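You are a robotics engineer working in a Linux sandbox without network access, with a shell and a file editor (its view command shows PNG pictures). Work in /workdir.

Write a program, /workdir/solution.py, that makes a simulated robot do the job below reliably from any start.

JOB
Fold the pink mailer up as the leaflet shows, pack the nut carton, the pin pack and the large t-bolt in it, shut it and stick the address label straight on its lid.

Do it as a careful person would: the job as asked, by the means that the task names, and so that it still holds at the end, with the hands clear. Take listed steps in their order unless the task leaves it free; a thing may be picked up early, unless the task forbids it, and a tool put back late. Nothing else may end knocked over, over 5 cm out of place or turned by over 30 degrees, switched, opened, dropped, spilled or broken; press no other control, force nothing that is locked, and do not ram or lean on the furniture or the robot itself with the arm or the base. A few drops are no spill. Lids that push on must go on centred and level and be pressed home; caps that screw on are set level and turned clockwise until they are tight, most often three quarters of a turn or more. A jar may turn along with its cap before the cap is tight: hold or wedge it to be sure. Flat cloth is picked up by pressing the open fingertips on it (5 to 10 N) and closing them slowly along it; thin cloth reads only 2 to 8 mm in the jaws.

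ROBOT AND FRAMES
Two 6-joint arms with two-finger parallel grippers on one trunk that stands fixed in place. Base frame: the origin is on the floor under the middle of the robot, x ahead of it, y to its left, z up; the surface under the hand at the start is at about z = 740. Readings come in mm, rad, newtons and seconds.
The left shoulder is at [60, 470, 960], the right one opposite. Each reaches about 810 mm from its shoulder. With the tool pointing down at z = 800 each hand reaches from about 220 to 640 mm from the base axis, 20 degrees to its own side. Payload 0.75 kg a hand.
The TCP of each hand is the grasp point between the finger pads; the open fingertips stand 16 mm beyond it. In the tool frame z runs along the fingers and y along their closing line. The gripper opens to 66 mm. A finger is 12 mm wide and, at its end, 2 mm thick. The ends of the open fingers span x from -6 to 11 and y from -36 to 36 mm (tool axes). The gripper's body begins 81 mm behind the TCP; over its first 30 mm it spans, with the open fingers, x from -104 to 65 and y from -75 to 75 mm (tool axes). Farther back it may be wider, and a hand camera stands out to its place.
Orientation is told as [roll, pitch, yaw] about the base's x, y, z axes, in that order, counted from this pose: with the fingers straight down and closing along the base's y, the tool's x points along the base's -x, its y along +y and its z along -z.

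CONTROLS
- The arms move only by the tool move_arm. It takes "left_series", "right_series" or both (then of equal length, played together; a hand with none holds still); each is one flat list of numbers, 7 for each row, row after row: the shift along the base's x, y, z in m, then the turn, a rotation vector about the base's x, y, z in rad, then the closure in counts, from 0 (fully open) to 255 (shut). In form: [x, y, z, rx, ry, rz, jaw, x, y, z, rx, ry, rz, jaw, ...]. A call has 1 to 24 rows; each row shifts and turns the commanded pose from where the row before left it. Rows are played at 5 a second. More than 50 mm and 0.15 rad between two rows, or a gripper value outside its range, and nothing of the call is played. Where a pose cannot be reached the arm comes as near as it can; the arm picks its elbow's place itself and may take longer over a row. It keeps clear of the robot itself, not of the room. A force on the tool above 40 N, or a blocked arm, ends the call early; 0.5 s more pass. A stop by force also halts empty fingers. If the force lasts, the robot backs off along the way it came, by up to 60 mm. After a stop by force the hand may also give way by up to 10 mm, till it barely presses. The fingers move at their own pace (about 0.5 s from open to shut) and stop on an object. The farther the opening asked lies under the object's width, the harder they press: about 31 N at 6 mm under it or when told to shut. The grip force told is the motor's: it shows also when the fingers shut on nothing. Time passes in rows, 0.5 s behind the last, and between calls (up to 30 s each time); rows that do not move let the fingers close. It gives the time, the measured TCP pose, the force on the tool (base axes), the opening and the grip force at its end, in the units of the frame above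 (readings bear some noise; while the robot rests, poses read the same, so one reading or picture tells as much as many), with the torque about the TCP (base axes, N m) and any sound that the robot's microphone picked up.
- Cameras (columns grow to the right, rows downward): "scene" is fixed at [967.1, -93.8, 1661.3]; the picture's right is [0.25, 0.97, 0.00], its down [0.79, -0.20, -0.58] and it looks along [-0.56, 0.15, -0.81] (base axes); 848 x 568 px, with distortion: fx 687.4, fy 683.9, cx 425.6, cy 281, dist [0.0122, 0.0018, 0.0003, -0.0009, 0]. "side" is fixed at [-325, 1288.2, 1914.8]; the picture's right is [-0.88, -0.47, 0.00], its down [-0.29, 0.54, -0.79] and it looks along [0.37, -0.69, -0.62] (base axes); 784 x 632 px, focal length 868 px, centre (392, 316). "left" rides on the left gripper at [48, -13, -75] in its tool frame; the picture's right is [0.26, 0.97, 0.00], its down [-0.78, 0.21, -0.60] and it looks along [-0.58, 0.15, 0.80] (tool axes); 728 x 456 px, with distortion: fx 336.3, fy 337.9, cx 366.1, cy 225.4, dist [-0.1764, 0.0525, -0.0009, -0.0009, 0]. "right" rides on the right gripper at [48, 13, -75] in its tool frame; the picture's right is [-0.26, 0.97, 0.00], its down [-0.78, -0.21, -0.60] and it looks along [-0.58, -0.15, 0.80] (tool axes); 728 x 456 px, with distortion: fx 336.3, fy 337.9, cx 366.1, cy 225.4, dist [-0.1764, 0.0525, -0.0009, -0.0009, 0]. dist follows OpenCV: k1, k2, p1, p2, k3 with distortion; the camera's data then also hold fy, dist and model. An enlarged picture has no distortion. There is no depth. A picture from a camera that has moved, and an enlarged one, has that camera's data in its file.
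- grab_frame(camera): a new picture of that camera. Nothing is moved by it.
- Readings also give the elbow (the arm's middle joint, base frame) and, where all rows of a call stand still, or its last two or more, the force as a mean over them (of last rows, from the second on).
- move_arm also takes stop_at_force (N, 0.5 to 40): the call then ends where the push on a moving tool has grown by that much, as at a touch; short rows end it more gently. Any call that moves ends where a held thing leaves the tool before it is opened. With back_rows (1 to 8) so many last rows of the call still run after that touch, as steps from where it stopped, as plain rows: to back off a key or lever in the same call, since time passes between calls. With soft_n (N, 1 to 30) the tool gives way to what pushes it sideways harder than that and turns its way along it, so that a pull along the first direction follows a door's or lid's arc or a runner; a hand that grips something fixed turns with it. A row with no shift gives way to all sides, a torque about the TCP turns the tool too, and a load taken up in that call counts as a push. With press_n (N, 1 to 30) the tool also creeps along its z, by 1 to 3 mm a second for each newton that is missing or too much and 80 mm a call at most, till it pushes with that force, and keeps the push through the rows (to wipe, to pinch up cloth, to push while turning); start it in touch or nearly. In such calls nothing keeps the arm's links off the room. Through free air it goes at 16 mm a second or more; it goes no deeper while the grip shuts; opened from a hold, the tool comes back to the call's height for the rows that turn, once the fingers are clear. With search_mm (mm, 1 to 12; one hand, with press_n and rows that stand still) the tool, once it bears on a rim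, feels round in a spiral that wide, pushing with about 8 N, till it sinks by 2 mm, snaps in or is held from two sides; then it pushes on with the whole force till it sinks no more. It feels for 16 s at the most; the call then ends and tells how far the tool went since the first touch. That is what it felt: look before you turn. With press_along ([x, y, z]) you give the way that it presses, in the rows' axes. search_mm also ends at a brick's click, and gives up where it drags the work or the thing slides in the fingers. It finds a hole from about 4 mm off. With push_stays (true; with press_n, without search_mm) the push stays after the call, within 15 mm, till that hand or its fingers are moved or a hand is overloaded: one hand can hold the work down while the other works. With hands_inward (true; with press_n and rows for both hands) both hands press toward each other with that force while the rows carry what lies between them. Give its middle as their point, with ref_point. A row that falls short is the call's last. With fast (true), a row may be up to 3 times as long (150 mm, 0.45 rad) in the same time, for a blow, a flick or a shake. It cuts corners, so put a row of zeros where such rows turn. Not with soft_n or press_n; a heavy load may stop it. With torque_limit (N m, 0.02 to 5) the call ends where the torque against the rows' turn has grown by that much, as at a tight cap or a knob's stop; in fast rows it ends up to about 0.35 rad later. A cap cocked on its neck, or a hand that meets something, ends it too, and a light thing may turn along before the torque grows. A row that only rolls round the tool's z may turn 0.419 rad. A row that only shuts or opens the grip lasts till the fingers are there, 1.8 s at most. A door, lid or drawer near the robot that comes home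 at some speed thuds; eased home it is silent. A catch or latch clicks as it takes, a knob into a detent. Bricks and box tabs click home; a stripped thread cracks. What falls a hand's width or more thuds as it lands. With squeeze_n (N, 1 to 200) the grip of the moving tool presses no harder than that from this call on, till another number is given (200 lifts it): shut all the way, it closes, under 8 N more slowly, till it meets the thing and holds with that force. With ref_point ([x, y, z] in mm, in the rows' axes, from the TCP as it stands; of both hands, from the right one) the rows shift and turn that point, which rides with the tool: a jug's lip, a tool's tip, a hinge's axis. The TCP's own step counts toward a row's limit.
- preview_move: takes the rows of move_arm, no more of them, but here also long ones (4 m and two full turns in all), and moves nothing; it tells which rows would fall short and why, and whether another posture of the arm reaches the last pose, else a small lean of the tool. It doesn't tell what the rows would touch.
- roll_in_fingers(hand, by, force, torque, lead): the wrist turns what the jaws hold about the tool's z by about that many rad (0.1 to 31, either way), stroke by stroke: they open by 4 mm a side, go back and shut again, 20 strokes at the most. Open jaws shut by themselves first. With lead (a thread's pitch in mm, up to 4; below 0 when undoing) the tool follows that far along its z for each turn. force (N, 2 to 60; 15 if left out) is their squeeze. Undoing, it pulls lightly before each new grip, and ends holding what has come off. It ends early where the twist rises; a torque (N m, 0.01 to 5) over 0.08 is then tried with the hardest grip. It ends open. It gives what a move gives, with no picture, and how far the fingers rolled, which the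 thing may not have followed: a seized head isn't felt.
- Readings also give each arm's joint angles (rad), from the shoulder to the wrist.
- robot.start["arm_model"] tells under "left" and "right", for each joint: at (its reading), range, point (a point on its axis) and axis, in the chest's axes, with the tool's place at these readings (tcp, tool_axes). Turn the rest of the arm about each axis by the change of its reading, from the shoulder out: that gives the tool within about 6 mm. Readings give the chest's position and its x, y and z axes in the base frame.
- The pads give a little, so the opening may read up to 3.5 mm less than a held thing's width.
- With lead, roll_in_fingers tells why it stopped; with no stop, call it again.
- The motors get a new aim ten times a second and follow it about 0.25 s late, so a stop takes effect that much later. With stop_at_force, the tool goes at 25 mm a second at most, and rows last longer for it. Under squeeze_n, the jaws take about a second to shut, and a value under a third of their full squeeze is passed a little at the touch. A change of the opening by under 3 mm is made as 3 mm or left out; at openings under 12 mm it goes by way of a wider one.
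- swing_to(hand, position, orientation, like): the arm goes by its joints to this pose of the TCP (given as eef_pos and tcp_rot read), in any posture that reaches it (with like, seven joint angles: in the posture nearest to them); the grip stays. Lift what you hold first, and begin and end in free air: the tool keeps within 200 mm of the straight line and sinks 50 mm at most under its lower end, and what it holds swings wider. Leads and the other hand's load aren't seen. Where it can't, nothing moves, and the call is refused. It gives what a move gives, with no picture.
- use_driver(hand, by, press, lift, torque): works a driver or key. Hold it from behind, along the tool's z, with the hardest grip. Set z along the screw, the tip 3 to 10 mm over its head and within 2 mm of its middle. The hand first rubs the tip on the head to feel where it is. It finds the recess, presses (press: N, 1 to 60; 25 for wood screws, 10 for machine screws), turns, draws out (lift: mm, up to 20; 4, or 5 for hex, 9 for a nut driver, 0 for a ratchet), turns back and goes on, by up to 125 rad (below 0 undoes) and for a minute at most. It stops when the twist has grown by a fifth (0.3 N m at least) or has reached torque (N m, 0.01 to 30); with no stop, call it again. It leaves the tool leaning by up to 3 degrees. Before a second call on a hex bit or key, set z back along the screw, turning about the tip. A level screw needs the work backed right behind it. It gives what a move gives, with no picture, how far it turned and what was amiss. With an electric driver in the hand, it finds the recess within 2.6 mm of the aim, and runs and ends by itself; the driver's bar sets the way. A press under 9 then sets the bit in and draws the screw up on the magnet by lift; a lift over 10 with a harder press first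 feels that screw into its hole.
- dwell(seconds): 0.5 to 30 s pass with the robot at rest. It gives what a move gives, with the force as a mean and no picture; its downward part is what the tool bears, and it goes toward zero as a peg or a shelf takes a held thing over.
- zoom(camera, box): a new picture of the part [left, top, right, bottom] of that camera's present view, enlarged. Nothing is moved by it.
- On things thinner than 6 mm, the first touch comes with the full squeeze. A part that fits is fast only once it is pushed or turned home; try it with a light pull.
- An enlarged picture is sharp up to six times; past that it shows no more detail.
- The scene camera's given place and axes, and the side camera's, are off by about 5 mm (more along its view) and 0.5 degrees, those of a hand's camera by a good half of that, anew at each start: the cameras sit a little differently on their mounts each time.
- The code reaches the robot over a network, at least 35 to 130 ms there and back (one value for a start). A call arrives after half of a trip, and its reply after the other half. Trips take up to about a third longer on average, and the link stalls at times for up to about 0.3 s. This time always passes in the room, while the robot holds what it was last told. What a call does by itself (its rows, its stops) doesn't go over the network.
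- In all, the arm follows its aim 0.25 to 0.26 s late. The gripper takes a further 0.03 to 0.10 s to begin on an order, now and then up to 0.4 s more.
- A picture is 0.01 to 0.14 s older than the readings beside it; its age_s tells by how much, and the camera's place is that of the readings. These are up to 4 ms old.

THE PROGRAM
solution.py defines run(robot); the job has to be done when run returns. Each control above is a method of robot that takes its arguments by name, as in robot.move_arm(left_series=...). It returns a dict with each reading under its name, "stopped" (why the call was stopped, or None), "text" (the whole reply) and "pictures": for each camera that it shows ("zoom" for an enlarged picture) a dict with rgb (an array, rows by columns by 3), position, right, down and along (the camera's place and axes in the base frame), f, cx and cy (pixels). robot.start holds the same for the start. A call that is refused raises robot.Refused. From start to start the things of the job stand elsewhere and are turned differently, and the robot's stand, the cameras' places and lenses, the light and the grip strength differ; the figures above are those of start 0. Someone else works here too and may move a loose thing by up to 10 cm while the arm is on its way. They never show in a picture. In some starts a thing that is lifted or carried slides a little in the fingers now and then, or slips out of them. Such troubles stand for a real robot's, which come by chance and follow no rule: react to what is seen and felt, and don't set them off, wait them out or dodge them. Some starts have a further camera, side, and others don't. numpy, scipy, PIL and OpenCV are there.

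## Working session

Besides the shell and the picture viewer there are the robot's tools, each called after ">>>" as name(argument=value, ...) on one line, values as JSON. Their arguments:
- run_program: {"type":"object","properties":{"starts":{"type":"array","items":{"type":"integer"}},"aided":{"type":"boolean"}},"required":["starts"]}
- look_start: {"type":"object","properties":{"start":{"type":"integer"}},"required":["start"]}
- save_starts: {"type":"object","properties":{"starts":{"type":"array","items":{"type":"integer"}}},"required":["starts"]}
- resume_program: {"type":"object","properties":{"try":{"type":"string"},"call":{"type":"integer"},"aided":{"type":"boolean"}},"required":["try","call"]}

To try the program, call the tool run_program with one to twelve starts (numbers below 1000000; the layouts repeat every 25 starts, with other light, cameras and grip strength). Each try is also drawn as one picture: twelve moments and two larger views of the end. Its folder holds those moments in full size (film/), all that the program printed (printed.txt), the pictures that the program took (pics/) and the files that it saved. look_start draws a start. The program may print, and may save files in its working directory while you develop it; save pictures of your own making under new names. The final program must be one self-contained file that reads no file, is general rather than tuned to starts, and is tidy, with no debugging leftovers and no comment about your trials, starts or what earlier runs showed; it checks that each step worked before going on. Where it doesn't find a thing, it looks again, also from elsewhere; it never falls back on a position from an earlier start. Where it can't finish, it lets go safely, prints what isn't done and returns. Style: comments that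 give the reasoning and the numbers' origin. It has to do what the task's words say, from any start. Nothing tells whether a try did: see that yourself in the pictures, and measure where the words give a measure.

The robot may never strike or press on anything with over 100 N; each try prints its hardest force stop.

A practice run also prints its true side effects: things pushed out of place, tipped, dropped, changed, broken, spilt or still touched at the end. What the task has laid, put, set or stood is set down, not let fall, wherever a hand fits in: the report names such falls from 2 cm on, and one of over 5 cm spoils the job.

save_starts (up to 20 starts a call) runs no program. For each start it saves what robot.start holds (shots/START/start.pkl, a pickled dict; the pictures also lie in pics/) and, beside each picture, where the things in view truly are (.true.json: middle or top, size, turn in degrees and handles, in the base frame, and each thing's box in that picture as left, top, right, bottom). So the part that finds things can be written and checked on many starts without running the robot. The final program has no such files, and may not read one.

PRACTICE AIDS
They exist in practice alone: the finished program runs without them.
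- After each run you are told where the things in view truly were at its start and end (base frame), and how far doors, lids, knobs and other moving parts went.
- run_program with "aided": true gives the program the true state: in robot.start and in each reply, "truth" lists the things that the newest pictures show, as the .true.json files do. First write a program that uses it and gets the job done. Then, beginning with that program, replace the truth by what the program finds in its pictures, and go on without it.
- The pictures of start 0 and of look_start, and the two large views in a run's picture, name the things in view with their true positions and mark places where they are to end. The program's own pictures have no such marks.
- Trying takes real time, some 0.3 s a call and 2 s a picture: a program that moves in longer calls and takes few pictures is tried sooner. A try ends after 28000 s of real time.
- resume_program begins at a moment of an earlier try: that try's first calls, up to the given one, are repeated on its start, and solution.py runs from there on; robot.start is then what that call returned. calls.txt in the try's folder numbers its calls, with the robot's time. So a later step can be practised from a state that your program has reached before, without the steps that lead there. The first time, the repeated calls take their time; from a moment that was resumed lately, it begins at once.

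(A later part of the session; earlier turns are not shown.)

```bash
cd /workdir; cat src/c_flat.py src/d_mailer.py src/e_plan.py
```

```text
# ---------------------------------------------------------------------------------------------
# The flat blank, and calibration of the arms on it.
# ---------------------------------------------------------------------------------------------
CARD = 1.6
CUT_EDGES = [
    [(-111.8, 10.5), (-111.8, 83.5)], [(-110, 83.7), (-108.8, 107), (-94.5, 132.7), (-60, 132.7)],
    [(-54.7, 128), (-54.7, 144)], [(-51.5, 144.5), (-48.3, 204.8), (-38, 204.8)], [(-18, 204.8), (18, 204.8)],
    [(38, 204.8), (48.3, 204.8), (51.5, 144.5)], [(54.7, 144), (54.7, 128)],
    [(60, 132.7), (94.5, 132.7), (108.8, 107), (110, 83.7)],
    [(113.5, 80), (116.5, 92), (124, 103.5), (134, 113), (145, 120.5), (157, 127.3), (193.7, 127.3), (211, 79)],
    [(216.5, 73.5), (246.5, 73.5), (255, 71.8), (262, 67), (266.8, 60), (268.5, 51.5), (268.5, 0)]]


def edge_points(lines, step=3.0):
    points, normals = [], []
    for line in lines:
        for a, b in zip(np.array(line, float), np.array(line[1:], float)):
            length = np.linalg.norm(b - a)
            t = (b - a) / length
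            for s in np.linspace(2, length - 2, max(2, int(length / step))):
                points.append(np.r_[a + t * s, 0])
                normals.append(vec(-t[1], t[0], 0))
    mirror = vec(1, -1, 1)
    return np.vstack([points, points * mirror]), np.vstack([normals, normals * mirror])


OUTLINE, OUTWARD = edge_points(CUT_EDGES)


class Frame:
    """A level frame on the table."""

    def __init__(self, x, y, yaw, z=TABLE):
        self.origin, self.yaw, self.axes = vec(x, y, z), yaw, about_z(yaw)

    def __call__(self, *point):
        return self.origin + np.asarray(point[0] if len(point) == 1 else point, float) @ self.axes.T

    def way(self, *direction):
        return np.asarray(direction[0] if len(direction) == 1 else direction, float) @ self.axes.T

    def local(self, point):
        return (np.asarray(point, float) - self.origin) @ self.axes


def pinkness(rgb):
    f = cv2.GaussianBlur(rgb.astype(np.float32), (0, 0), 0.8)
    r, g, b = f[..., 0], f[..., 1], f[..., 2]
    return 3 * (b - g + 0.25 * (r - g)) / (r + g + b + 40), f.mean(2)


def find_edges(camera, pink, light, points, outward, reach):
    px = camera.project(points)
    t = camera.project(points + np.cross(UP, outward)) - px
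    n = np.column_stack([-t[:, 1], t[:, 0]]) / np.linalg.norm(t, axis=1)[:, None]
    n *= np.sign(((camera.project(points + outward) - px) * n).sum(1))[:, None]
    s = np.arange(-reach - 3, reach + 3.01, 0.5)
    lines = px[:, None] + s[None, :, None] * n[:, None]
    a, l = sample(pink, lines), sample(light, lines)
    drop = a[:, 4:-8] - a[:, 8:-4]
    hidden = np.minimum(l[:, :-12], l[:, 12:]) < 0.45 * np.maximum(l[:, :-12], l[:, 12:])
    drop = np.where(np.isnan(drop) | hidden | ~(a[:, :-12] > 0.02) | ~(a[:, 12:] < 0.02), 0, drop)
    i, k = drop.argmax(1).clip(1, drop.shape[1] - 2), np.arange(len(px))
    y0, y1, y2 = drop[k, i - 1], drop[k, i], drop[k, i + 1]
    off = s[6:-6][i] + 0.5 * np.clip(0.5 * (y0 - y2) / np.minimum(y0 - 2 * y1 + y2, -1e-9), -1, 1)
    found = y1 > 0.08
    return points[found], (px + off[:, None] * n)[found], n[found]


def camera_from_blank(camera, blank):
    pink, light = pinkness(camera.rgb)
    points, outward = blank(OUTLINE + CARD * UP), blank.way(OUTWARD)
    x = np.zeros(6)
    for reach in (40, 26, 12, 6, 4, 3):
        view = camera.nudged(x)
        seen = view.shows(points)
        if seen.sum() < 40:
            return None
        p, px, n = find_edges(view, pink, light, points[seen], outward[seen], reach)
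        if len(p) < 40:
            return None
        fit = least_squares(lambda x: np.r_[((camera.nudged(x).project(p) - px) * n).sum(1), x[:3] / 20, x[3:] / 0.08],
                            x, loss='cauchy', f_scale=max(reach / 6, 0.5), x_scale=[1] * 3 + [0.004] * 3)
        x = fit.x
    hits = (np.abs(fit.fun[:-6]) < 1).sum()
    if hits < 100:
        return None
    spread = np.linalg.inv(fit.jac.T @ fit.jac) * 0.3 ** 2 + np.diag([0.3 ** 2] * 3 + [0.001 ** 2] * 3)
    return camera.nudged(x), np.linalg.cholesky(np.linalg.inv(spread)).T


ERROR_SPREAD = np.r_[rad([2, 0.5, 0.5, 5, 2, 4]), 8, 8, 3, 3, 3, 4, rad([0.4] * 3)]


def fit_arms(rig, views, blank):
    """views: (hand, state, camera as read, camera found, weights)"""
    def apply(x):
        for i, arm in enumerate(rig.arms.values()):
            arm.offsets, arm.shift, arm.mount = np.split(x[15 * i:15 * i + 15] * ERROR_SPREAD, [6, 9])
        return Frame(blank.origin[0] + 20 * x[30], blank.origin[1] + 20 * x[31], blank.yaw + 0.1 * x[32])

    def misfit(x):
        moved, out = apply(x), []
        spin = moved.axes @ blank.axes.T
        for hand, state, told, found, weights in views:
            camera = rig[hand].true_camera(told, state)
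            out.append(weights @ np.r_[camera.place - moved(blank.local(found.place)),
                                       turn_of(camera.axes @ (spin @ found.axes).T)])
        return np.r_[np.ravel(out), x]

    fit = least_squares(misfit, np.zeros(33), loss='soft_l1', f_scale=2)
    return apply(fit.x), np.linalg.norm(fit.fun[:-33].reshape(-1, 6), axis=1)



# ---------------------------------------------------------------------------------------------
# The mailer as a tree of flat panels, measured on pictures of the blank. u points from the middle
# of the base to the lid, v to the left. An angle is 0 where a panel lies flat with its parent.
# ---------------------------------------------------------------------------------------------
def mirrored(half):
    return half + [(u, -v) for u, v in half[::-1]]


def make_panels():
    """name: (parent, point on the crease, direction from the crease outward, outline)"""
    panels = {
        'base': (None, (0, 0), (1, 0), mirrored([(-53.5, 85.5), (53.5, 85.5)])),
        'front': ('base', (-53.5, 0), (-1, 0), mirrored([(-101.3, 0.1), (-104.4, 7.4), (-111.8, 10.5), (-111.8, 83.7),
                                                         (-53.5, 83.7)])),
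        'back': ('base', (53.5, 0), (1, 0), mirrored([(53.5, 83.7), (111.5, 83.7)])),
        'lid': ('back', (111.5, 0), (1, 0), mirrored([(111.5, 77.5), (215.5, 77.5)])),
        'flap': ('lid', (215.5, 0), (1, 0), mirrored([(215.5, 73.5), (246.5, 73.5), (255, 71.8), (262, 67),
                                                      (266.8, 60), (268.5, 51.5)]))}
    ear = [(56, 83.7), (56, 128.7), (60, 132.7), (94.5, 132.7), (108.8, 107), (110, 83.7)]
    for side, s in SIDE.items():
        for name, parent, u, v, outline in (
                ('front ear', 'front', -78, 83.7, [(-u, v) for u, v in ear]),
                ('back ear', 'back', 78, 83.7, ear),
                ('outer', 'base', 0, 85.5, [(-54.7, 85.5), (-54.7, 143), (54.7, 143), (54.7, 85.5)]),
                ('top', side + ' outer', 0, 143, [(-52, 143), (-51.5, 148), (51.5, 148), (52, 143)]),
                ('inner', side + ' top', 0, 148, [(-51.5, 148), (-48.3, 204.8), (48.3, 204.8), (51.5, 148)]),
                ('wing', 'lid', 175, 77.5, [(113, 77.5), (113.5, 80), (116.5, 92), (124, 103.5), (134, 113),
                                            (145, 120.5), (157, 127.3), (193.7, 127.3), (211.5, 77.5)])):
            panels[f'{side} {name}'] = (parent, (u, s * v), (0, s), [(u, s * v) for u, v in outline])
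    return panels


PANELS = make_panels()


def family(name):
    """A panel and all that hang on it."""
    return [name] + [kin for child, panel in PANELS.items() if panel[0] == name for kin in family(child)]


def along_lines(corners, step, closed=True):
    corners = np.asarray(corners, float)
    ends = zip(corners, np.roll(corners, -1, 0) if closed else corners[1:])
    return np.vstack([np.linspace(a, b, int(np.linalg.norm(b - a) / step) + 1, endpoint=False) for a, b in ends])


def flat(points):
    """Places (u, v) on the blank as points in the middle of the card's thickness."""
    points = np.asarray(points, float)
    return np.concatenate([points, np.full(points.shape[:-1] + (1,), CARD / 2)], -1)


def inside(outline, step, margin):
    """A grid of places that lie within an outline by the margin at least."""
    outline = np.array(outline, np.float32)
    low, high = outline.min(0) + margin, outline.max(0) - margin
    us, vs = (np.linspace(a, b, max(int((b - a) / step), 0) + 2) for a, b in zip(low, high))
    return np.reshape([(u, v) for u in us for v in vs if cv2.pointPolygonTest(outline, (u, v), True) > margin - 0.1], (-1, 2))


RIMS = {name: flat(np.vstack([along_lines(panel[3], 12), inside(panel[3], 22, 17)])) for name, panel in PANELS.items()}


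class Mailer:
    def __init__(self, frame, angles=None):
        self.frame = frame
        self.angles = dict(angles or dict.fromkeys(PANELS, 0.0))

    def bent(self, changes):
        return Mailer(self.frame, {**self.angles, **changes})

    def placing(self, name):
        """Rotation and shift that take a panel from the flat blank to where it is."""
        parent, point, out, _ = PANELS[name]
        if parent is None:
            return self.frame.axes, self.frame.origin
        axes, origin = self.placing(parent)
        bend = turn(np.cross(vec(*out, 0), UP) * rad(self.angles[name]))
        return axes @ bend, origin + axes @ (flat(point) - bend @ flat(point))

    def point(self, name, points):
        axes, origin = self.placing(name)
        return origin + np.asarray(points, float) @ axes.T

    def cloud(self, leave_out=()):
        """Points on the rims of the panels, as far as they stand up from the table."""
        points = np.vstack([self.point(name, RIMS[name]) for name in PANELS if name not in leave_out])
        return points[points[:, 2] > TABLE + 5]


# ---------------------------------------------------------------------------------------------
# Keeping clear. The hand is a set of solids measured on pictures of it, in the tool's x, its y and
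# the distance behind the fingertips. Everything else is a cloud of points.
# ---------------------------------------------------------------------------------------------
HAND_BLOCKS = np.array([[(-25, -75, 87), (22, 75, 115)],  # rail
                        [(20, -25, 87), (64, 25, 110)],  # camera
                        [(-116, -23, 104), (-25, 23, 155)],  # bracket opposite the camera
                        [(-38, -36, 115), (36, 36, 245)]], float)  # wrist
FOREARM_RADIUS = 38.0
# The plate that the arms stand on overhangs the table up to x = 170.
PLATE = np.array([(x, y, z) for x, z in ((170, 775), (170, 803), (170, 833), (140, 833), (105, 833), (70, 833))
                  for y in range(-590, 591, 20)], float)


def finger_size(depth):
    return np.minimum(5.5 + 0.36 * depth, 28), np.minimum(1.5 + 0.45 * depth, 26)


def block_rims(low, high, step):
    (x0, y0, z0), (x1, y1, z1) = low, high
    ring = along_lines([(x0, y0), (x0, y1), (x1, y1), (x1, y0)], step)
    return np.vstack([np.column_stack([ring, np.full(len(ring), z)]) for z in np.linspace(z0, z1, int((z1 - z0) / 35) + 2)])


BODY_POINTS = np.vstack([block_rims(*block, 26) for block in HAND_BLOCKS])


def opening_at(jaw):
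    return 66 * (1 - jaw / 255)


def hand_points(way):
    half = opening_at(way.jaw) / 2
    fingers = [(i * finger_size(d)[0], j * (half + finger_size(d)[1]), d)
               for d in (0, 14, 28, 42, 56, 70) for i in (-1, 0, 1) for j in (-1, 1)]
    return way.tip + (np.vstack([fingers, BODY_POINTS]) * (1, 1, -1)) @ way.axes.T


def hand_gap(way, points):
    """The least distance from the hand to the points; below 0 where one lies inside it."""
    p = (points - way.tip) @ way.axes * (1, 1, -1)
    p = p[(np.abs(p - (-26, 0, 122)) < (140, 125, 175)).all(1)]
    if not len(p):
        return 50.0
    out = np.maximum(HAND_BLOCKS[:, None, 0] - p, p - HAND_BLOCKS[:, None, 1])
    gap = (np.linalg.norm(out.clip(0), axis=2) + out.max(2).clip(max=0)).min()
    wide, thick = finger_size(p[:, 2])
    fingers = np.max([0.94 * (np.abs(p[:, 0]) - wide), -p[:, 2], p[:, 2] - 88,
                      0.91 * (np.abs(p[:, 1]) - opening_at(way.jaw) / 2 - thick)], 0)
    return min(gap, fingers.min(), 50.0)


class Posed:
    """An arm at a waypoint."""

    def __init__(self, arm, way, q):
        self.way, self.q = way, q
        elbow, wrist = chain(arm.hand, q + arm.offsets)[:2]
        self.forearm = np.linspace(wrist, elbow, 9) + arm.shift
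        self.points = hand_points(way)
        self.load = way.tip + arm.load @ way.axes.T

    def gap_to(self, points):
        if not len(points):
            return 50.0
        return min(hand_gap(self.way, points), cdist(self.forearm, points).min() - FOREARM_RADIUS,
                   cdist(self.load, points).min(initial=60) - 4)

    def gap_to_arm(self, other):
        if cdist(self.points[::7], other.points[::7]).min() > 110:
            return 50.0
        return min(self.gap_to(other.points), other.gap_to(self.points),
                   cdist(self.forearm, other.forearm).min() - 2 * FOREARM_RADIUS)


def posed_now(arm):
    return Posed(arm, Way(*arm.pose(), arm.goal.jaw), arm.q)


def lack(have, want):
    """0 where there is as much as wanted, 1 where there is none; it goes on rising from there."""
    return (max(want - have, 0) / want) ** 2


def follow(arm, ways):
    """The arm at each of the waypoints, and a cost for the worst posture; None where it cannot follow."""
    path, cost = [], 0.0
    for way in ways:
        q = arm.joints_for(way.tip, way.axes, path[-1] if path else None)
        if q is None or (q < JOINT_MIN + 0.08).any() or (q > JOINT_MAX - 0.08).any():
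            return None
        # A straight wrist or elbow makes the joints race.
        cost = max(cost, 6 * lack(q[4], 0.55) + 6 * lack(q[2] - 0.25, 0.55) + 0.05 * q[3] ** 2 + 0.01 * q[5] ** 2)
        path.append(q)
    return [Posed(arm, way, q) for way, q in zip(ways, path)], cost


class Choice:
    def __init__(self, cost, option, poses):
        self.cost, self.option, self.poses = cost, option, poses


def choices(rig, hand, options, stroke, card=(), others=(), count=1, limit=6.0):
    """The cheapest of the options (cost, option) for a stroke, given as stroke(option) -> waypoints.
    Cost is added for a poor posture and for coming near the table, the things on it, the given
    points of card and the given poses of the other arm."""
    best, arm = [], rig[hand]
    for cost, option in sorted(options, key=lambda o: o[0]):
        if cost >= limit:
            break
        followed = follow(arm, stroke(option))
        if followed is None:
            continue
        poses, posture = followed
        cost += posture
        if cost < limit:
            cost += 8 * lack(min(p.points[36:, 2].min() for p in poses) - TABLE, 15)
            cost += 8 * lack(min(p.gap_to(rig.room) for p in poses), 15)
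        if cost < limit and len(card):
            cost += 2 * lack(min(p.gap_to(card) for p in poses), 8)
        if cost < limit and others:
            cost += 8 * lack(min(p.gap_to_arm(o) for p in poses[::-1] for o in others), 25)
        if cost < limit:
            best = sorted(best + [Choice(cost, option, poses)], key=lambda c: c.cost)[:count]
            limit = best[-1].cost if len(best) == count else limit
    return best


def choose(*arguments, **named):
    return next(iter(choices(*arguments, **named)), None)


def choose_pair(firsts, second, what, limit=6.0):
    """The cheapest pair of one of the choices for one hand and second(choice, limit) for the other."""
    best = None
    for first in firsts:
        partner = second(first, limit - first.cost) if first.cost < limit - 0.2 else None
        if partner:
            best, limit = (first, partner), first.cost + partner.cost
    if best is None:
        raise Trouble(f'the hands cannot get at the {what}')
    print('plan', what, *[(np.round(np.hstack(c.option), 2).tolist(), round(float(c.cost), 2)) for c in best])
    return best


def other_hand(hand):
    return 'left' if hand == 'right' else 'right'


def home(arm):
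    """Out of the way: high up on its own side."""
    return arm.joints_for(*arm.lookout)


def travel(rig, hand, q, jaw=None, card=()):
    """Goes to the joint angles q through free air: straight in the joints where that is clear, else
    by way of higher places."""
    arm, other = rig[hand], posed_now(rig[other_hand(hand)])
    jaw = arm.goal.jaw if jaw is None else jaw
    start = arm.joints_for(arm.goal.tip, arm.goal.axes, arm.q)
    start = arm.q if start is None else start

    def raised(q, by):
        tip, axes = arm.pose(q)
        for inward in (0.3, 0.7, 1.2):
            up = arm.joints_for(tip + by * (UP + inward * unit((shoulder(hand) - tip) * (0.3, 1, 0))), axes, q)
            if up is not None and (up > JOINT_MIN + 0.05).all() and (up < JOINT_MAX - 0.05).all():
                return up
        return q

    def poses_on(corners):
        poses = []
        for a, b in zip(corners, corners[1:]):
            (p0, a0), (p1, a1) = arm.pose(a), arm.pose(b)
            count = int(max(np.linalg.norm(p1 - p0) / 30, (np.abs(b - a) * (19, 19, 14, 9, 9, 9)).max())) + 1
            poses += [Posed(arm, Way(*arm.pose(x), jaw), x) for x in np.linspace(a, b, count + 1)[1:]]
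        return poses

    def gaps(p):
        return vec(p.points[:, 2].min() - TABLE, p.gap_to(rig.room), p.gap_to_arm(other) - 10, p.gap_to(card) + 8)

    wanted = np.minimum(20, np.minimum(*[gaps(Posed(arm, Way(*arm.pose(x), jaw), x)) for x in (start, q)]) - 2)
    routes = [[], [raised(start, 50), raised(q, 50)], [raised(start, 120), raised(q, 120)],
              [raised(start, 100), home(arm), raised(q, 100)], [raised(start, 190), raised(q, 190)]]
    best = None
    for route in routes:
        poses = poses_on([start, *route, q])
        spare = min((gaps(p) - wanted).min() for p in poses)
        if best is None or spare > best[0]:
            best = spare, poses
        if spare >= 0:
            break
    if best[0] < -12:
        raise Trouble(f'there is no clear way for the {hand} hand')
    rig.move({hand: [p.way for p in best[1]]}, step=48, firm=True)


def go_home(rig, hand, card=()):
    q = home(rig[hand])
    if np.abs(q - rig[hand].q).max() > 0.1:
        travel(rig, hand, q, card=card)
    if rig[hand].goal.jaw != OPEN:
        rig.move({hand: Way(jaw=OPEN)}, rest=2)
```

```bash
cd /workdir; cat src/f_fold.py
```

```text
# ---------------------------------------------------------------------------------------------
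# Folding.
# ---------------------------------------------------------------------------------------------
def leaning_axes(lean, closing):
    """Tool axes with the hand's body leaning over by the level vector `lean` (its length in rad)."""
    return tool_axes(-turn(np.cross(UP, lean)) @ UP, closing)


def axes_across(closing, sideways, flip):
    """Tool axes for fingers that close exactly along `closing` and point as far down as that lets
    them, then swung by `sideways` about that line. flip (+1 or -1) is one of the two ways round."""
    closing = unit(closing)
    level = unit(np.cross(UP, closing))
    return tool_axes(np.cross(level, closing) * np.cos(sideways) - level * np.sin(sideways), flip * closing)


def finger_way(point, axes, finger, opening, order=None, push=(0, 0, 0)):
    """The waypoint that sets the lower corner of one fingertip (+1 or -1 along the tool's y) at a point."""
    corner = axes[:, 1] * finger * opening / 2 - axes[:, 0] * 5.5 * np.clip(axes[2, 0] / 0.05, -1, 1)
    return Way(point - corner, axes, jaw_for(opening if order is None else order), push, np.cross(corner, push))


def pair_way(first, second, sideways, flip, order=None, push=(0, 0, 0)):
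    """The waypoint that sets the two fingertips at two points."""
    opening = np.linalg.norm(first - second)
    return Way((first + second) / 2, axes_across(first - second, sideways, flip),
               jaw_for(opening if order is None else order), push)


def backed_off(way, by):
    return Way(way.tip + by * UP, way.axes, way.jaw)


def swings(most, step=0.2):
    """Options (cost, (sideways, flip)) for axes_across; upright is cheapest."""
    return [(s * s, (s, flip)) for s in np.arange(-most, most + 0.01, step) for flip in (1, -1)]


class Press:
    """Holds the mailer by pressing shut fingertips on one of the spots (u, v) of the flat card."""
    force = 20

    def __init__(self, mailer, spots):
        self.mailer, self.spots, self.touched = mailer, spots, []

    def options(self):
        return [(0.15 * i + 0.6 * lean ** 2 + 0.2 * bearing ** 2, (spot, lean, bearing, yaw))
                for i, spot in enumerate(self.spots) for lean in (0.15, 0.35, 0.55, 0.75)
                for bearing in (-0.9, -0.45, 0, 0.45, 0.9) for yaw in np.arange(8) * np.pi / 4]

    def stroke(self, hand, option):
        spot, lean, bearing, yaw = option
        point = self.mailer.frame(*spot, CARD)
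        toward = about_z(bearing) @ unit((shoulder(hand) - point) * (1, 1, 0))
        way = finger_way(point, leaning_axes(lean * toward, about_z(yaw) @ toward), 0, 0)
        return [backed_off(way, 40), way]

    def take(self, rig, hand, way):
        rig.move({hand: backed_off(way, 6)}, step=15)
        rig.settle([hand], 2.5, 1)
        rig.move({hand: [way, Way(push=-self.force * UP)]}, step=4, free=False, rest=1)

    def release(self, rig, hand):
        way = rig[hand].goal
        rig.move({hand: [Way(), backed_off(way, 8)]}, step=4, free=False)
        rig.move({hand: backed_off(way, 40)})


class Pinch:
    """Holds the mailer by pinching a standing panel at one of the spots (u, v) and pressing it down."""
    force = 12

    def __init__(self, mailer, name, spots, opening=30, touched=(), centre=None):
        self.mailer, self.name, self.spots, self.opening = mailer, name, spots, opening
        self.touched, self.centre = [name, *touched], centre

    def options(self):
        return [(0.15 * i + 0.6 * cost, (spot, swing)) for i, spot in enumerate(self.spots) for cost, swing in swings(0.8)]

    def stroke(self, hand, option):
        spot, swing = option
        normal = self.mailer.placing(self.name)[0][:, 2]
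        way = Way(self.mailer.point(self.name, flat(spot)), axes_across(normal, *swing), jaw_for(self.opening))
        return [backed_off(way, by) for by in (55, 36, 18, 0)]

    def take(self, rig, hand, way):
        rig.move({hand: way}, step=12, squeeze_n=30)
        rig.settle([hand], 1.5, 2)
        rig.move({hand: [Way(jaw=SHUT)] * 5}, free=False)
        bear(rig, hand, way.tip if self.centre is None else self.centre, self.force)

    def release(self, rig, hand):
        let_go(rig, hand, self.opening)


def with_holder(rig, hand, mailer, name, options, stroke, hold, angles, touched=()):
    """Plans a stroke that takes a panel through the given angles, sets the other hand on the mailer,
    brings this one to the stroke's start and gives the option that was chosen."""
    card, holder = mailer.cloud(), other_hand(hand)
    swept = np.vstack([mailer.bent({name: a}).cloud(hold.touched) for a in angles])

    def partner(work, limit):
        return choose(rig, holder, hold.options(), lambda o: hold.stroke(holder, o), swept, work.poses, limit=limit)

    work, grip = choose_pair(choices(rig, hand, options, stroke, mailer.cloud([*family(name), *hold.touched, *touched]), count=8),
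                             partner, name)
    if min(p.gap_to_arm(posed_now(rig[hand])) for p in grip.poses) < 30:
        go_home(rig, hand, card)
    travel(rig, holder, grip.poses[0].q, grip.poses[0].way.jaw, card)
    hold.take(rig, holder, grip.poses[-1].way)
    travel(rig, hand, work.poses[0].q, work.poses[0].way.jaw, card)
    return work.option


class Crease:
    """Places in the plane across a crease that lies on the table, at a distance `along` it."""

    def __init__(self, mailer, name, along=0.0):
        _, point, out, _ = PANELS[name]
        self.out = mailer.frame.way(*out, 0)
        self.line = np.cross(UP, self.out)
        self.origin = mailer.frame(flat(point)) + along * self.line

    def ray(self, angle):
        return self.out * np.cos(rad(angle)) + UP * np.sin(rad(angle))

    def at(self, angle, radius):
        return self.origin + radius * self.ray(angle)


def pinch_lift(rig, mailer, name, length, places, behind, end, squeeze):
    """Raises a panel that lies flat. One finger presses the card down just behind the crease, the
    other closes on the cut edge, and the hand rolls over the first with the edge stuck to the second."""
    press = 1.8 * squeeze * -UP

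    def ways(option):
        along, (sideways, flip) = option
        crease = Crease(mailer, name, along)
        pivot = crease.at(0, -behind) + CARD / 2 * UP

        def way(tilt, opening, order=None, push=(0, 0, 0)):
            return finger_way(pivot, axes_across(crease.ray(tilt), sideways, flip), -flip, opening, order, push)

        # The outer finger stands a card's thickness lower, and bears 4 N.
        tilt, order = -np.degrees(CARD / 66), length + behind - 15
        rest, standing, closed = way(tilt, 66), way(tilt, 66, 66, press), way(tilt, length + behind, order, press)
        for w in standing, closed:
            w.push, w.twist = w.push - 4 * UP, w.twist + np.cross(33 * crease.out, -4 * UP)
        lift = []
        for angle in np.r_[0, 2, np.arange(5, end + 1, 5)]:
            edge = crease.at(angle, length) - pivot
            tilt, span = np.degrees(np.arctan2(edge[2], edge @ crease.out)) - 0.7, np.linalg.norm(edge)
            lift.append(way(tilt, span, order, press))
        release = [way(tilt, span + 4, None, press)] * 3 + [way(tilt, span + 4), backed_off(way(tilt, span + 4), 12)]
        return [backed_off(rest, 45), backed_off(rest, 5)], [rest, standing], [closed] * 5, lift, release

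    def stroke(option):
        land, down, _, lift, release = ways(option)
        return [land[0], down[0], lift[len(lift) // 2], release[-1]]

    options = [(0.1 * i + cost, (along, swing)) for i, along in enumerate(places) for cost, swing in swings(0.6)]
    card = mailer.cloud()
    plans = {hand: choose(rig, hand, options, stroke, mailer.cloud(leave_out=[name])) for hand in SIDE}
    hand = min(SIDE, key=lambda h: plans[h].cost if plans[h] else np.inf)
    if not plans[hand]:
        raise Trouble(f'the hands cannot get at the {name}')
    print('plan lift', name, hand, plans[hand].option, round(plans[hand].cost, 2))
    go_home(rig, other_hand(hand), card)
    land, down, close, lift, release = ways(plans[hand].option)
    travel(rig, hand, plans[hand].poses[0].q, OPEN, card)
    rig.move({hand: land[1]}, step=12, squeeze_n=squeeze)
    rig.settle([hand])
    rig.move({hand: down}, step=3, free=False, rest=1)
    rig.move({hand: close}, free=False)
    print('   closed', err(rig, hand), rig.reply[hand + '_gripper_force'])
    rig.move({hand: lift}, step=4, free=False, rest=5)
    DBG(rig, 'lift ' + name)
    rig.move({hand: release}, step=6, free=False)
    rig.move({hand: backed_off(release[-1], 60)})


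def sweep(rig, hand, mailer, name, places, hold, path, angles, turn_at, seconds):
    """Pushes a raised panel over with the inner face of the trailing finger. path(crease) gives
    (place of that fingertip, opening, lean of the hand, push)."""
    def ways(option):
        along, (sideways, flip) = option
        crease = Crease(mailer, name, along)
        return [finger_way(point, axes_across(crease.ray(-lean), sideways, flip), flip, opening, push=push)
                for point, opening, lean, push in path(crease)]

    def stroke(option):
        way = ways(option)
        return [backed_off(way[0], 45), *way[::3], backed_off(way[-1], 30)]

    options = [(0.1 * i + 2 * cost, (along, swing)) for i, along in enumerate(places) for cost, swing in swings(0.6)]
    way = ways(with_holder(rig, hand, mailer, name, options, stroke, hold, angles))
    rig.move({hand: way[0]}, step=12)
    rig.settle([hand], 1.5, 2)
    STEP(rig, hand, way[1:turn_at], name, step=12, free=False)
    if seconds:
        rig.robot.dwell(seconds=seconds)
    rig.move({hand: way[turn_at:]}, step=16, free=False)
    rig.move({hand: backed_off(way[-1], 45)})
    hold.release(rig, other_hand(hand))


def fold_over(rig, hand, mailer, name, length, places, spots, end, seconds, inset=12):
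    """Folds a raised panel right over, since a crease keeps only about half of its bend."""
    start = mailer.angles[name]
    depth = min(inset, length * np.sin(rad(start)) - 3)

    def path(crease):
        yield crease.at(start, length) - depth * UP + 7 * crease.out, 66, 10, np.zeros(3)
        for a in np.linspace(start, 90, 9):
            yield (crease.at(a, length) - np.interp(a, (start, 70), (depth, inset)) * UP, np.interp(a, (50, 90), (66, 30)),
                   np.interp(a, (50, 90), (10, 3)), -np.interp(a, (30, 70), (4, 1)) * crease.out)
        for a in np.linspace(100, end, 8):
            yield (crease.at(a, length - inset) + np.interp(a, (120, 180), (0, CARD * 1.5)) * UP, 24, 3,
                   np.interp(a, (160, 178), (length / 25, 4)) * crease.ray(a + 90))
        for a in np.linspace(end, 75, 6):
            yield crease.at(a, length - inset) + CARD * 1.5 * UP, np.interp(a, (75, 110), (36, 24)), 3, np.zeros(3)

    sweep(rig, hand, mailer, name, places, Press(mailer, spots), path, np.linspace(start, end, 5), 18, seconds)


def fold_front_ear(rig, hand, mailer):
    """One finger stays outside the standing front wall while the other swings round the corner and
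    pinches the ear against the wall's inside."""
    s, name = SIDE[hand], hand + ' front ear'
    mailer = mailer.bent({'front': 82})

    def place(inward, beyond):
        return mailer.point('front', (-53.5 - 31, s * (83.7 + beyond), CARD / 2 + inward))

    behind = 40 * np.sin(rad(min(mailer.angles[name], 0))) - 23
    pairs = [((behind, 30), (-22, -32)), ((0, 30), (-20, -28)), ((18, 22), (-16, -26)), ((28, 6), (-12, -26)),
             ((27, -11), (-7, -26)), ((17, -23), (-3, -26)), ((8, -26), (-1, -26))]

    def ways(option):
        lean, flip = option
        level = [pair_way(place(*a), place(*b), 0, flip) for a, b in pairs]
        return [Way(w.tip, turn(np.cross(UP, lean * mailer.frame.way(0, s, 0))) @ w.axes, w.jaw) for w in level]

    def stroke(option):
        way = ways(option)
        return [backed_off(way[0], 45), *way[::2], backed_off(way[-1], 45)]

    hold = Pinch(mailer.bent({'front': 80}), 'front', [(-98, -v * s) for v in (45, 35, 55)], 24)
    way = ways(with_holder(rig, hand, mailer, name, [(lean, (lean, flip)) for lean in (0, 0.15) for flip in (1, -1)], stroke,
                           hold, (0, 90)))
    rig.move({hand: way[0]}, step=15, squeeze_n=20)
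    STEP(rig, hand, way[1:] + [Way(jaw=SHUT)] * 5, name, step=14, free=False)
    rig.move({hand: way[-1:1:-1]}, step=16, free=False)
    rig.move({hand: backed_off(way[2], 45)})
    hold.release(rig, other_hand(hand))


def ear_way(mailer, hand, angle, lean, flip, jaw=SHUT):
    """The waypoint for a grip on a back ear with the back wall at an angle; lean is toward the front."""
    name = hand + ' back ear'
    point = mailer.bent({'back': angle}).point(name, flat((53.5 + 40, SIDE[hand] * (83.7 + 22))))
    return Way(point, axes_across(mailer.frame.way(0, 1, 0), rad(lean), flip), jaw)


def raise_back(rig, hand, mailer):
    """Takes the back wall up by its ear and keeps hold of it. The hand has to turn with the wall and
    cannot turn a whole right angle, so it takes the wall part of the way, lets it set and grips anew."""
    s = SIDE[hand]
    hold = Press(mailer, [(-10, -110 * s), (-10, -30 * s)])

    def ways(option):
        first, last, flip = option
        start = mailer.angles['back']
        return [ear_way(mailer, hand, start + by, first + by, flip) for by in np.linspace(0, min(last - first, 89 - start), 9)]

    def stroke(option):
        way = ways(option)
        return [Way(way[0].tip - 55 * way[0].axes[:, 2], way[0].axes, jaw_for(26)), *way[::2]]

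    options = [(0.03 * (60 - last + first), (first, last, flip)) for first in (-10, 0, 10) for last in (50, 40) for flip in (1, -1)]
    option = with_holder(rig, hand, mailer, 'back', options, stroke, hold, (0, 45, 90))
    for _ in range(5):
        first, last, flip = option
        rest = 89 - mailer.angles['back']
        way = ways((max(first, last - rest), last, flip))
        rig.move({hand: Way(way[0].tip, way[0].axes, jaw_for(26))}, step=14, squeeze_n=40)
        rig.settle([hand], 1.2, 2)
        rig.move({hand: [Way(jaw=SHUT)] * 5}, free=False)
        STEP(rig, hand, way[1:], 'back', n=1, step=14, free=False)
        if rest <= last - first:
            break
        rig.robot.dwell(seconds=5)
        rig.move({hand: Way(jaw=jaw_for(26))}, rest=4)
        mailer = survey(rig, mailer.bent({'back': 0.6 * (mailer.angles['back'] + last - first)}), [])
    bear(rig, hand, mailer.frame(45, 40 * s, 0), 10)
    hold.release(rig, other_hand(hand))
    return mailer.bent({'back': 89})


def bear(rig, hand, point, force):
    """Makes a hand that grips the mailer press it on the table, with the load centred at the point."""
    push = -force * UP
    rig.move({hand: Way(push=push, twist=np.cross(point - rig[hand].goal.tip, push))}, free=False, rest=2)


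def roll_side(rig, hand, mailer):
    """Stands a side up and rolls its inner wall in over the ears. The other hand holds the mailer."""
    crease = Crease(mailer, hand + ' outer', 18 * SIDE[hand])
    start = mailer.angles[hand + ' top'] + mailer.angles[hand + ' inner']

    def on_inner(outer, fold, length):
        return (crease.at(outer, 57.5) + 5 * crease.ray(outer + np.clip(fold - 30, 0, 90)) + length * crease.ray(outer + fold)
                + CARD / 2 * crease.ray(outer + fold - 90))

    def ways(option):
        sideways, flip = option

        def way(finger, point, opening, lean, order=None, push=(0, 0, 0)):
            return finger_way(point, axes_across(crease.ray(-lean), sideways, flip), finger * flip, opening, order, push)

        lift = [way(1, on_inner(0, start, 57) - min(12, 57 * np.sin(rad(start)) - 3) * UP + 7 * crease.out, 66, 10)]
        lift += [way(1, on_inner(32 * t, start + (50 - start) * t, 57) - 13 * UP, 66, 10, push=-(3 - 2 * t) * crease.out)
                 for t in np.linspace(0, 1, 9)]
        grip = [way(1, on_inner(32, 50, 44), opening, 8) for opening in (44, 22, CARD)] + [Way(jaw=SHUT)] * 4
        stand = [way(1, on_inner(a, np.interp(a, (32, 90), (50, 3)), 43), CARD, np.interp(a, (32, 90), (8, 0)), 0)
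                 for a in np.linspace(38, 90, 8)]
        leave = [way(1, on_inner(90, 3, 43) + 12 * crease.out, 24, 0), way(1, on_inner(70, 8, 43) + 5 * UP, 40, 4),
                 way(1, on_inner(52, 8, 55) + 5 * crease.out, 40, 8), way(1, on_inner(52, 8, 57) + 32 * UP + 15 * crease.out, 40, 10),
                 way(-1, on_inner(52, 8, 57) + 25 * UP + 22 * crease.out, 40, 10), way(-1, on_inner(52, 8, 45) + 25 * crease.out, 40, 10)]
        roll = [way(-1, on_inner(*at), 40, lean) for *at, lean in
                ((60, 15, 22, 12), (75, 20, 15, 15), (88, 28, 13, 18), (90, 40, 15, 20), (90, 55, 19, 20), (90, 70, 23, 20))]
        for fold in np.linspace(85, 178, 10):
            point, lean = on_inner(90, fold, np.interp(fold, (85, 125, 178), (27, 36, 42))), np.interp(fold, (110, 170), (20, 2))
            gap = CARD / 2 + np.interp(fold, (85, 110), (6, 0))
            roll.append(way(-1, point, ((crease.origin - point) @ crease.out + gap) / np.cos(rad(lean)), lean))
        return lift, grip, stand, leave, roll

    def stroke(option):
        lift, _, stand, leave, roll = ways(option)
        return [backed_off(lift[0], 60), lift[0], lift[-1], stand[-1], leave[-1], *roll[3::2]]

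    card = mailer.cloud(family(hand + ' outer') + [hand + ' front ear', hand + ' back ear'])
    plan = choose(rig, hand, swings(0.4, 0.1), stroke, card, [posed_now(rig[other_hand(hand)])], limit=12)
    if not plan:
        raise Trouble(f'the {hand} hand cannot get at its side wall')
    print('plan side', plan.option, plan.cost)
    lift, grip, stand, leave, roll = ways(plan.option)
    travel(rig, hand, plan.poses[0].q, OPEN, mailer.cloud())
    rig.move({hand: lift[0]}, step=12, squeeze_n=10)
    rig.settle([hand], 1.5, 2)
    STEP(rig, hand, lift[1:] + grip, 'lift', n=1, step=12, free=False)
    STEP(rig, hand, stand, 'stand', n=1, step=12, free=False)
    rig.robot.dwell(seconds=6)
    STEP(rig, hand, leave, 'leave', n=1, step=20, free=False, squeeze_n=40)
    clicks = rig.clicks
    STEP(rig, hand, roll, 'roll', n=2, step=10, free=False)
    snap_tabs(rig, hand, mailer, plan.option, clicks)


def snap_tabs(rig, hand, mailer, swing, clicks):
    """Pinches the double wall and lets the fingers slide down it. The outer wall stands on the base,
    so only the inner one is dragged along, till its two tabs click into their slots."""
    s = SIDE[hand]
    axes = axes_across(mailer.frame.way(0, s, 0), *swing)
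    high, low = (mailer.frame(-18, 83 * s, z) for z in (21, 11))
    rig.move({hand: [Way(jaw=SHUT)] * 5}, free=False)
    for squeeze in (12, 17, 10, 20):
        rig.move({hand: [Way(high, axes, jaw_for(10))] + [Way(jaw=SHUT)] * 7}, step=6, free=False, squeeze_n=squeeze)
        rig.move({hand: [Way(push=-1.2 * squeeze * UP), Way(low, push=-1.2 * squeeze * UP)]}, step=2, free=False, rest=2)
        DBG(rig, 'snap')
        if rig.clicks - clicks >= 2:
            rig.move({hand: [Way(push=-10 * UP)] * 3}, free=False, squeeze_n=30)
            return bear(rig, hand, mailer.frame(-10, 55 * s, 0), 10)
        rig.move({hand: [Way()] * 2 + [Way(jaw=jaw_for(10))] * 4}, free=False)
    raise Trouble(f'the tabs of the {hand} wall do not click in')


def let_go(rig, hand, opening=26, away=55 * UP):
    way = rig[hand].goal
    rig.move({hand: [Way(), Way(), Way(jaw=jaw_for(opening))]}, free=False, rest=3)
    rig.move({hand: Way(way.tip + away)}, step=15)
```

```bash
cd /workdir; cat src/g_pack.py src/h_label.py
```

```text
# ---------------------------------------------------------------------------------------------
# Packing and shutting.
# ---------------------------------------------------------------------------------------------
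class Item:
    """size: length, width, height; the grip is `balance` from the middle, where the item is `waist` wide."""

    def __init__(self, name, size, waist, balance, squeeze, place):
        self.name, self.size, self.waist, self.balance, self.squeeze, self.place = name, vec(*size), waist, balance, squeeze, place
        half = self.size / 2
        self.rims = block_rims((-half[0], -half[1], 0), (half[0], half[1], self.size[2]), 15)


ITEMS = [Item('nut carton', (78, 30, 17), 30, 0, 8, 0), Item('pin pack', (70, 20, 18), 20, 3, 8, -39),
         Item('large t-bolt', (90, 34, 16), 16, 9, 25, 40)]


def best_hand(rig, options, stroke, card, what, limit=8.0):
    plans = {hand: choose(rig, hand, options, stroke, card, limit=limit) for hand in SIDE}
    hand = min(SIDE, key=lambda h: plans[h].cost if plans[h] else np.inf)
    if not plans[hand]:
        raise Trouble(f'the hands cannot get at the {what}')
    print('plan', what, hand, np.round(np.hstack(plans[hand].option), 2).tolist(), round(plans[hand].cost, 2))
    return hand, plans[hand]


def pack(rig, mailer, item, lies):
    """Takes an item from where it lies (a frame at the middle of its foot) into the box."""
    def grip(frame, swing, opening):
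        axes = axes_across(frame.way(0, 1, 0), *swing)
        return Way(frame(item.balance, 0, 3 + 5.5 * abs(axes[2, 0])), axes, jaw_for(item.waist + opening))

    def ways(option):
        swing, spin = option
        goal = Frame(*mailer.frame(3, item.place, 0)[:2], mailer.frame.yaw + spin, TABLE + CARD)
        return grip(lies, swing, 22), grip(goal, swing, 6)

    def stroke(option):
        take, put = ways(option)
        return [backed_off(take, 45), take, backed_off(take, 65), backed_off(put, 80), backed_off(put, 40), put]

    card = mailer.cloud()
    hand, plan = best_hand(rig, [(cost, (swing, spin)) for cost, swing in swings(0.6, 0.1) for spin in (0, np.pi)],
                           stroke, card, item.name)
    arm, (take, put) = rig[hand], ways(plan.option)
    go_home(rig, other_hand(hand), card)
    travel(rig, hand, plan.poses[0].q, take.jaw, card)
    rig.move({hand: backed_off(take, 20)}, step=15, squeeze_n=item.squeeze)
    rig.settle([hand], 1.2, 2)
    rig.move({hand: [take] + [Way(jaw=SHUT)] * 8}, step=8, free=False)
    print('   gripped', err(rig, hand))
    arm.load = (lies(item.rims) - take.tip) @ take.axes
    rig.move({hand: [Way(take.tip + by * UP) for by in (10, 65)]}, step=14)
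    travel(rig, hand, plan.poses[3].q, card=card)
    rig.settle([hand], 1.5, 2)
    DBG(rig, 'over', cams=('scene', hand))
    rig.move({hand: Way(put.tip + 8 * UP)}, step=14)
    rig.settle([hand], 1.5, 1)
    rig.move({hand: [Way(put.tip - 0.5 * UP)] * 2 + [Way(jaw=put.jaw)] * 6}, step=3, free=False)
    arm.load = np.zeros((0, 3))
    DBG(rig, 'put', cams=('scene', hand))
    rig.move({hand: backed_off(put, 80)}, step=14)


class LidPinch(Pinch):
    """Holds the upright lid from the side, across the crease of a wing."""
    force = 6

    def __init__(self, mailer, side):
        super().__init__(mailer, 'lid', [(u, 58 * SIDE[side]) for u in (172, 160)], 36, [side + ' wing', 'back'])
        self.outward = mailer.frame.way(0, SIDE[side], 0)

    def options(self):
        return [(0.15 * i + (abs(lean) - 1.1) ** 2, (spot, (lean, flip))) for i, spot in enumerate(self.spots)
                for lean in (-1.5, -1.3, -1.1, -0.9, 0.9, 1.1, 1.3, 1.5) for flip in (1, -1)]

    def stroke(self, hand, option):
        way = super().stroke(hand, option)[-1]
        return [Way(way.tip + by * self.outward, way.axes, way.jaw) for by in (85, 55, 25, 0)]

    def release(self, rig, hand):
        let_go(rig, hand, self.opening, 85 * self.outward)


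def wall_pinch(mailer, side):
    """A hold on a finished side wall."""
    s = SIDE[side]
    return Pinch(mailer, side + ' outer', [(u, s * (85.5 + 32)) for u in (-25, -10, -35)], 26,
                 [side + part for part in (' top', ' inner', ' front ear', ' back ear')], mailer.frame(-10, 55 * s, 0))


def fold_on_lid(rig, hand, mailer, name, places, radius, hold, end, seconds):
    """Folds the flap or a wing of the upright lid. Both fingers start behind it; the front one takes
    it round, and the back one stays behind the lid to squeeze against."""
    _, point, out, _ = PANELS[name]
    axes = mailer.placing('lid')[0]
    outward, inward, start = axes @ vec(*out, 0), axes[:, 2], mailer.angles[name]

    def ways(option):
        place, swing, flip = option
        origin = mailer.point('lid', flat(place))
        tool = tool_axes(-turn(swing * inward) @ outward, flip * inward)

        def way(angle, clear=0.0):
            ray, back = (outward * np.cos(rad(a)) + inward * np.sin(rad(a)) for a in (angle, angle - 90))
            tip = origin + radius * ray + (np.interp(angle, (60, 120), (2.5, CARD / 2)) + clear) * back
            opening = max((tip - origin) @ inward, 0) + np.interp(angle, (90, 130, 175), (20, 4, CARD / 2))
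            return Way(tip - inward * opening / 2, tool, jaw_for(opening))

        near, left = way(start, 10), way(0.5 * end, 12)
        enter = [Way(near.tip + 45 * outward, tool, near.jaw), near]
        leave = [way(a, 2) for a in np.linspace(end, 0.6 * end, 4)] + [left, Way(left.tip + 40 * outward, tool, left.jaw)]
        return enter, [way(a) for a in np.linspace(start, end, 13)], leave

    def stroke(option):
        enter, fold, leave = ways(option)
        return [enter[0], *fold[::3], leave[-1]]

    options = [(0.15 * i + swing ** 2, (place, swing, flip)) for i, place in enumerate(places)
               for swing in np.arange(-0.8, 0.81, 0.2) for flip in (1, -1)]
    enter, fold, leave = ways(with_holder(rig, hand, mailer, name, options, stroke, hold, (0, 90), ['lid']))
    rig.move({hand: enter[1]}, step=15, squeeze_n=15)
    rig.settle([hand], 2, 1)
    STEP(rig, hand, fold + [Way()] * int(2 + 5 * seconds), name, step=12, free=False)
    rig.move({hand: leave}, step=16, free=False)
    hold.release(rig, other_hand(hand))


def on_lid(mailer, angle, reach, v):
    """A point on the outside of the lid. A push on the lid leans the back wall in by a degree."""
    return mailer.bent({'back': 91, 'lid': angle}).point('lid', (111.5 + reach, v, 0))


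def lid_options():
    return [(abs(v) / 40 + 2 * cost, (v, swing)) for v in (-15, 0, 15) for cost, swing in swings(0.6)]


def lower_lid(rig, mailer):
    """Pushes the lid down so far that it stays half shut, with its wings in the box."""
    def ways(option):
        v, swing = option
        axes = axes_across(mailer.frame.way(1, 0, 0), *swing)
        # Sliding down the lid, the fingers also press the box on the table, which keeps it in place.
        return [finger_way(on_lid(mailer, a, np.interp(a, (0, 45), (90, 68)), v) + mailer.frame.way(3, 0, 0), axes, 0, 0)
                for a in np.linspace(mailer.angles['lid'] - 8, 74, 10)]

    def stroke(option):
        way = ways(option)
        return [backed_off(way[0], 50), *way[::3], backed_off(way[-1], 80)]

    hand, plan = best_hand(rig, lid_options(), stroke, (), 'lid')
    way = ways(plan.option)
    go_home(rig, other_hand(hand), mailer.cloud())
    travel(rig, hand, plan.poses[0].q, SHUT, mailer.cloud())
    rig.move({hand: way[0]}, step=15)
    STEP(rig, hand, way[1:] + [Way()] * 20, 'lower', n=1, step=10, free=False)
    rig.move({hand: backed_off(way[-1], 80)}, step=15)


class Backstop:
    """Shut fingertips behind the back wall, which keep the box from sliding away."""
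    touched = ['back', 'lid']

    def __init__(self, mailer):
        self.mailer = mailer

    def options(self):
        return [(abs(v) / 100 + (lean - 0.6) ** 2 + (back - 0.3) ** 2, (v, lean, back, roll)) for v in (0, 15)
                for lean in (0.4, 0.7, 1.0) for back in (-0.1, 0.1, 0.3) for roll in np.arange(4) * np.pi / 2]

    def stroke(self, hand, option):
        v, lean, back, roll = option
        s, frame = SIDE[hand], self.mailer.frame
        body = frame.way(np.sin(back), s * np.cos(back) * np.sin(lean), np.cos(back) * np.cos(lean))
        axes = tool_axes(-body, frame.way(1, 0, 0)) @ about_z(roll)
        way = Way(frame(68, s * v, 49), axes, SHUT)
        # It is the flank of the fingers that meets the wall's upper edge.
        way.tip -= frame.way(hand_gap(way, frame([(53.5, s * (v + by), 58) for by in range(0, 70, 3)])), 0, 0)
        return [Way(way.tip + frame.way(*by), axes, SHUT) for by in ((15, 0, 45), (12, 0, 0), (0, 0, 0))]

    def take(self, rig, hand, way):
        rig.move({hand: Way(way.tip + self.mailer.frame.way(7, 0, 0))}, step=15)
        rig.settle([hand], 1.5, 1)
        rig.move({hand: way}, step=4, rest=1)

    def release(self, rig, hand):
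        rig.move({hand: [Way(rig[hand].goal.tip + self.mailer.frame.way(15, 0, up)) for up in (0, 45)]}, step=15)


def shut_lid(rig, hand, mailer):
    """The back finger lowers the lid while the front one bends the flap in till it is past the front wall."""
    lid, flap = mailer.angles['lid'], mailer.angles['flap']

    def ways(option):
        v, (sideways, flip) = option

        def pressing(angle, reach, tilt, opening=66, push=0):
            closing = mailer.frame.way(np.cos(rad(tilt)), 0, np.sin(rad(tilt)))
            return finger_way(on_lid(mailer, angle, reach, v), axes_across(closing, sideways, flip), flip, opening,
                              push=-push * UP)

        def tucking(angle, bend, reach, radius):
            bent = mailer.bent({'back': 91, 'lid': angle, 'flap': bend})
            push = np.interp(bend, (flap, 110), (0, 3)) * bent.placing('flap')[0][:, 2]
            return pair_way(on_lid(mailer, angle, reach, v), bent.point('flap', (215.5 + radius, v, 0)), sideways, flip, push=push)

        high = min(lid + 2, 50)
        tuck = [tucking(*at) for at in ((lid, flap - 8, 78, 35), (high, 85, 76, 38), (high, 105, 73, 38), (high + 4, 124, 70, 37),
                                        (60, 124, 70, 35), (68, 116, 69, 30))]
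        press = [pressing(69, 71, 15, 56), pressing(77, 78, 8), pressing(84, 86, 3), pressing(89, 90, 2),
                 pressing(89, 90, 2, push=8)]
        return tuck, press

    def stroke(option):
        tuck, press = ways(option)
        return [backed_off(tuck[0], 45), *tuck[::3], press[-1], backed_off(press[-1], 40)]

    hold = Backstop(mailer)
    tuck, press = ways(with_holder(rig, hand, mailer, 'lid', lid_options(), stroke, hold, (lid, 90), list(PANELS)[1:]))
    rig.move({hand: backed_off(tuck[0], 8)}, step=15, squeeze_n=8)
    rig.settle([hand], 1.5, 2)
    STEP(rig, hand, tuck, 'tuck', n=7, step=10, free=False)
    STEP(rig, hand, press, 'press', n=3, step=8, free=False)
    rig.robot.dwell(seconds=5)
    rig.move({hand: backed_off(press[-2], 40)}, step=8)
    DBG(rig, 'off')
    hold.release(rig, other_hand(hand))


# ---------------------------------------------------------------------------------------------
# The label. Its frame lies at the middle of the free end, with x toward the feeder.
# ---------------------------------------------------------------------------------------------
LABEL_LENGTH, LABEL_WIDTH, LABEL_LEVEL, GRIP_DEPTH = 80.0, 60.0, 815.0, 10.0


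def label_axes(frame, pitch, swing):
    return axes_across(frame.way(np.sin(pitch), 0, np.cos(pitch)), *swing)


def lower_finger_way(frame, pitch, swing, x, z, opening, order=None):
    """The waypoint that has the tip of the finger under the label at x and z of the frame."""
    axes = label_axes(frame, pitch, swing)
    return Way(frame(x, 0, z) + swing[1] * axes[:, 1] * opening / 2, axes, jaw_for(opening if order is None else order))


def take_label(rig, label):
    """The lower finger lifts the free end till it lies along the finger; then the upper one closes."""
    def ways(option):
        pitch, swing = option
        into, across = vec(np.cos(pitch), -np.sin(pitch)), vec(np.sin(pitch), np.cos(pitch))

        def way(edge, opening=50):
            return lower_finger_way(label, pitch, swing, *(edge + GRIP_DEPTH * into), opening)

        arc = [20 * vec(1 - np.cos(a), np.sin(a)) for a in np.linspace(0, 0.8 * pitch, 6)]
        come = [way(vec(-10, 50)), way(vec(-10, 0)), way(-3 * across)]
        close = [way(arc[-1], opening) for opening in (36, 22, 10, 0)] + [Way(jaw=SHUT)] * 5
        peel = [way(arc[-1] + by, 0) for by in ((5, 12), (18, 38), (30, 62), (26, 105))]
        return come, [way(edge) for edge in arc], close, peel

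    def stroke(option):
        come, lift, close, peel = ways(option)
        return [come[0], come[1], lift[-1], close[3], peel[-1]]

    options = [(2 * (pitch - 0.7) + cost, (pitch, swing)) for pitch in np.arange(0.7, 1.41, 0.1) for cost, swing in swings(0.6)]
    plan = choose(rig, 'right', options, stroke, limit=12)
    if not plan:
        raise Trouble('the right hand cannot get at the label')
    print('plan label', plan.option, plan.cost)
    come, lift, close, peel = ways(plan.option)
    hand = 'right'
    travel(rig, hand, plan.poses[0].q, come[0].jaw)
    rig.move({hand: come[1]}, step=12, squeeze_n=12)
    rig.settle([hand], 1.2, 2)
    LSTEP(rig, hand, come[2:], 'come', step=5)
    LSTEP(rig, hand, lift, 'lift', step=4)
    LSTEP(rig, hand, close, 'close', step=8)
    for w in peel:
        LSTEP(rig, hand, [w], 'peel', step=6, free=False)
    return plan.option


def lay_label(rig, mailer, grip):
    """Sets the far end of the label on the lid and rolls the rest down from there."""
    hand, (pitch, swing) = 'right', grip
    free = LABEL_LENGTH - GRIP_DEPTH
    lid = Frame(*mailer.frame(LABEL_LENGTH / 2, -22, 0)[:2], mailer.frame.yaw, TABLE + 58.5)

    def ways(last):
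        def way(slope, tilt, clear=0.0, opening=0):
            chord = free * (1 - 0.07 * (tilt - slope) ** 2 * min(slope / 0.35, 1))
            return lower_finger_way(lid, tilt, swing, -chord * np.cos(slope), chord * np.sin(slope) + clear, opening)

        start = max(last, 0.9)
        come = [way(start + 0.05, start, clear) for clear in (50, 6)]
        lay = [way(s, np.interp(s, (0.3, start), (last, start))) for s in np.linspace(start + 0.05, 0.07, 12)]
        return come, lay

    def stroke(last):
        come, lay = ways(last)
        return [come[0], *lay[::4], lay[-1], Way(lay[-1].tip + lid.way(-15, 0, 10), lay[-1].axes, jaw_for(20))]

    plan = choose(rig, hand, [(tilt - 0.6, tilt) for tilt in np.arange(0.6, 1.3, 0.1)], stroke, limit=12)
    print('plan lay', plan.option, plan.cost)
    come, lay = ways(plan.option)
    travel(rig, hand, plan.poses[0].q, card=mailer.cloud())
    rig.move({hand: come[1]}, step=12)
    rig.settle([hand], 1.2, 2)
    LDBG(rig, 'come')
    for part in (lay[:2], lay[2:6], lay[6:9], lay[9:]):
        LSTEP(rig, hand, part, 'lay', step=5)
    end = lay[-1]
    c = swing[1] * end.axes[:, 1]
    LSTEP(rig, hand, [Way(end.tip + c * o / 2, jaw=jaw_for(o)) for o in (4, 8, 12, 16, 16, 16)], 'open', step=5)
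    end = rig[hand].goal
    for by in ((-6, 0, 0), (-14, 0, 1), (-30, 0, 6)):
        LSTEP(rig, hand, [Way(end.tip + lid.way(*by))], 'away', step=3)
    rig.move({hand: backed_off(rig[hand].goal, 50)})
    LDBG(rig, 'up', 100)
```

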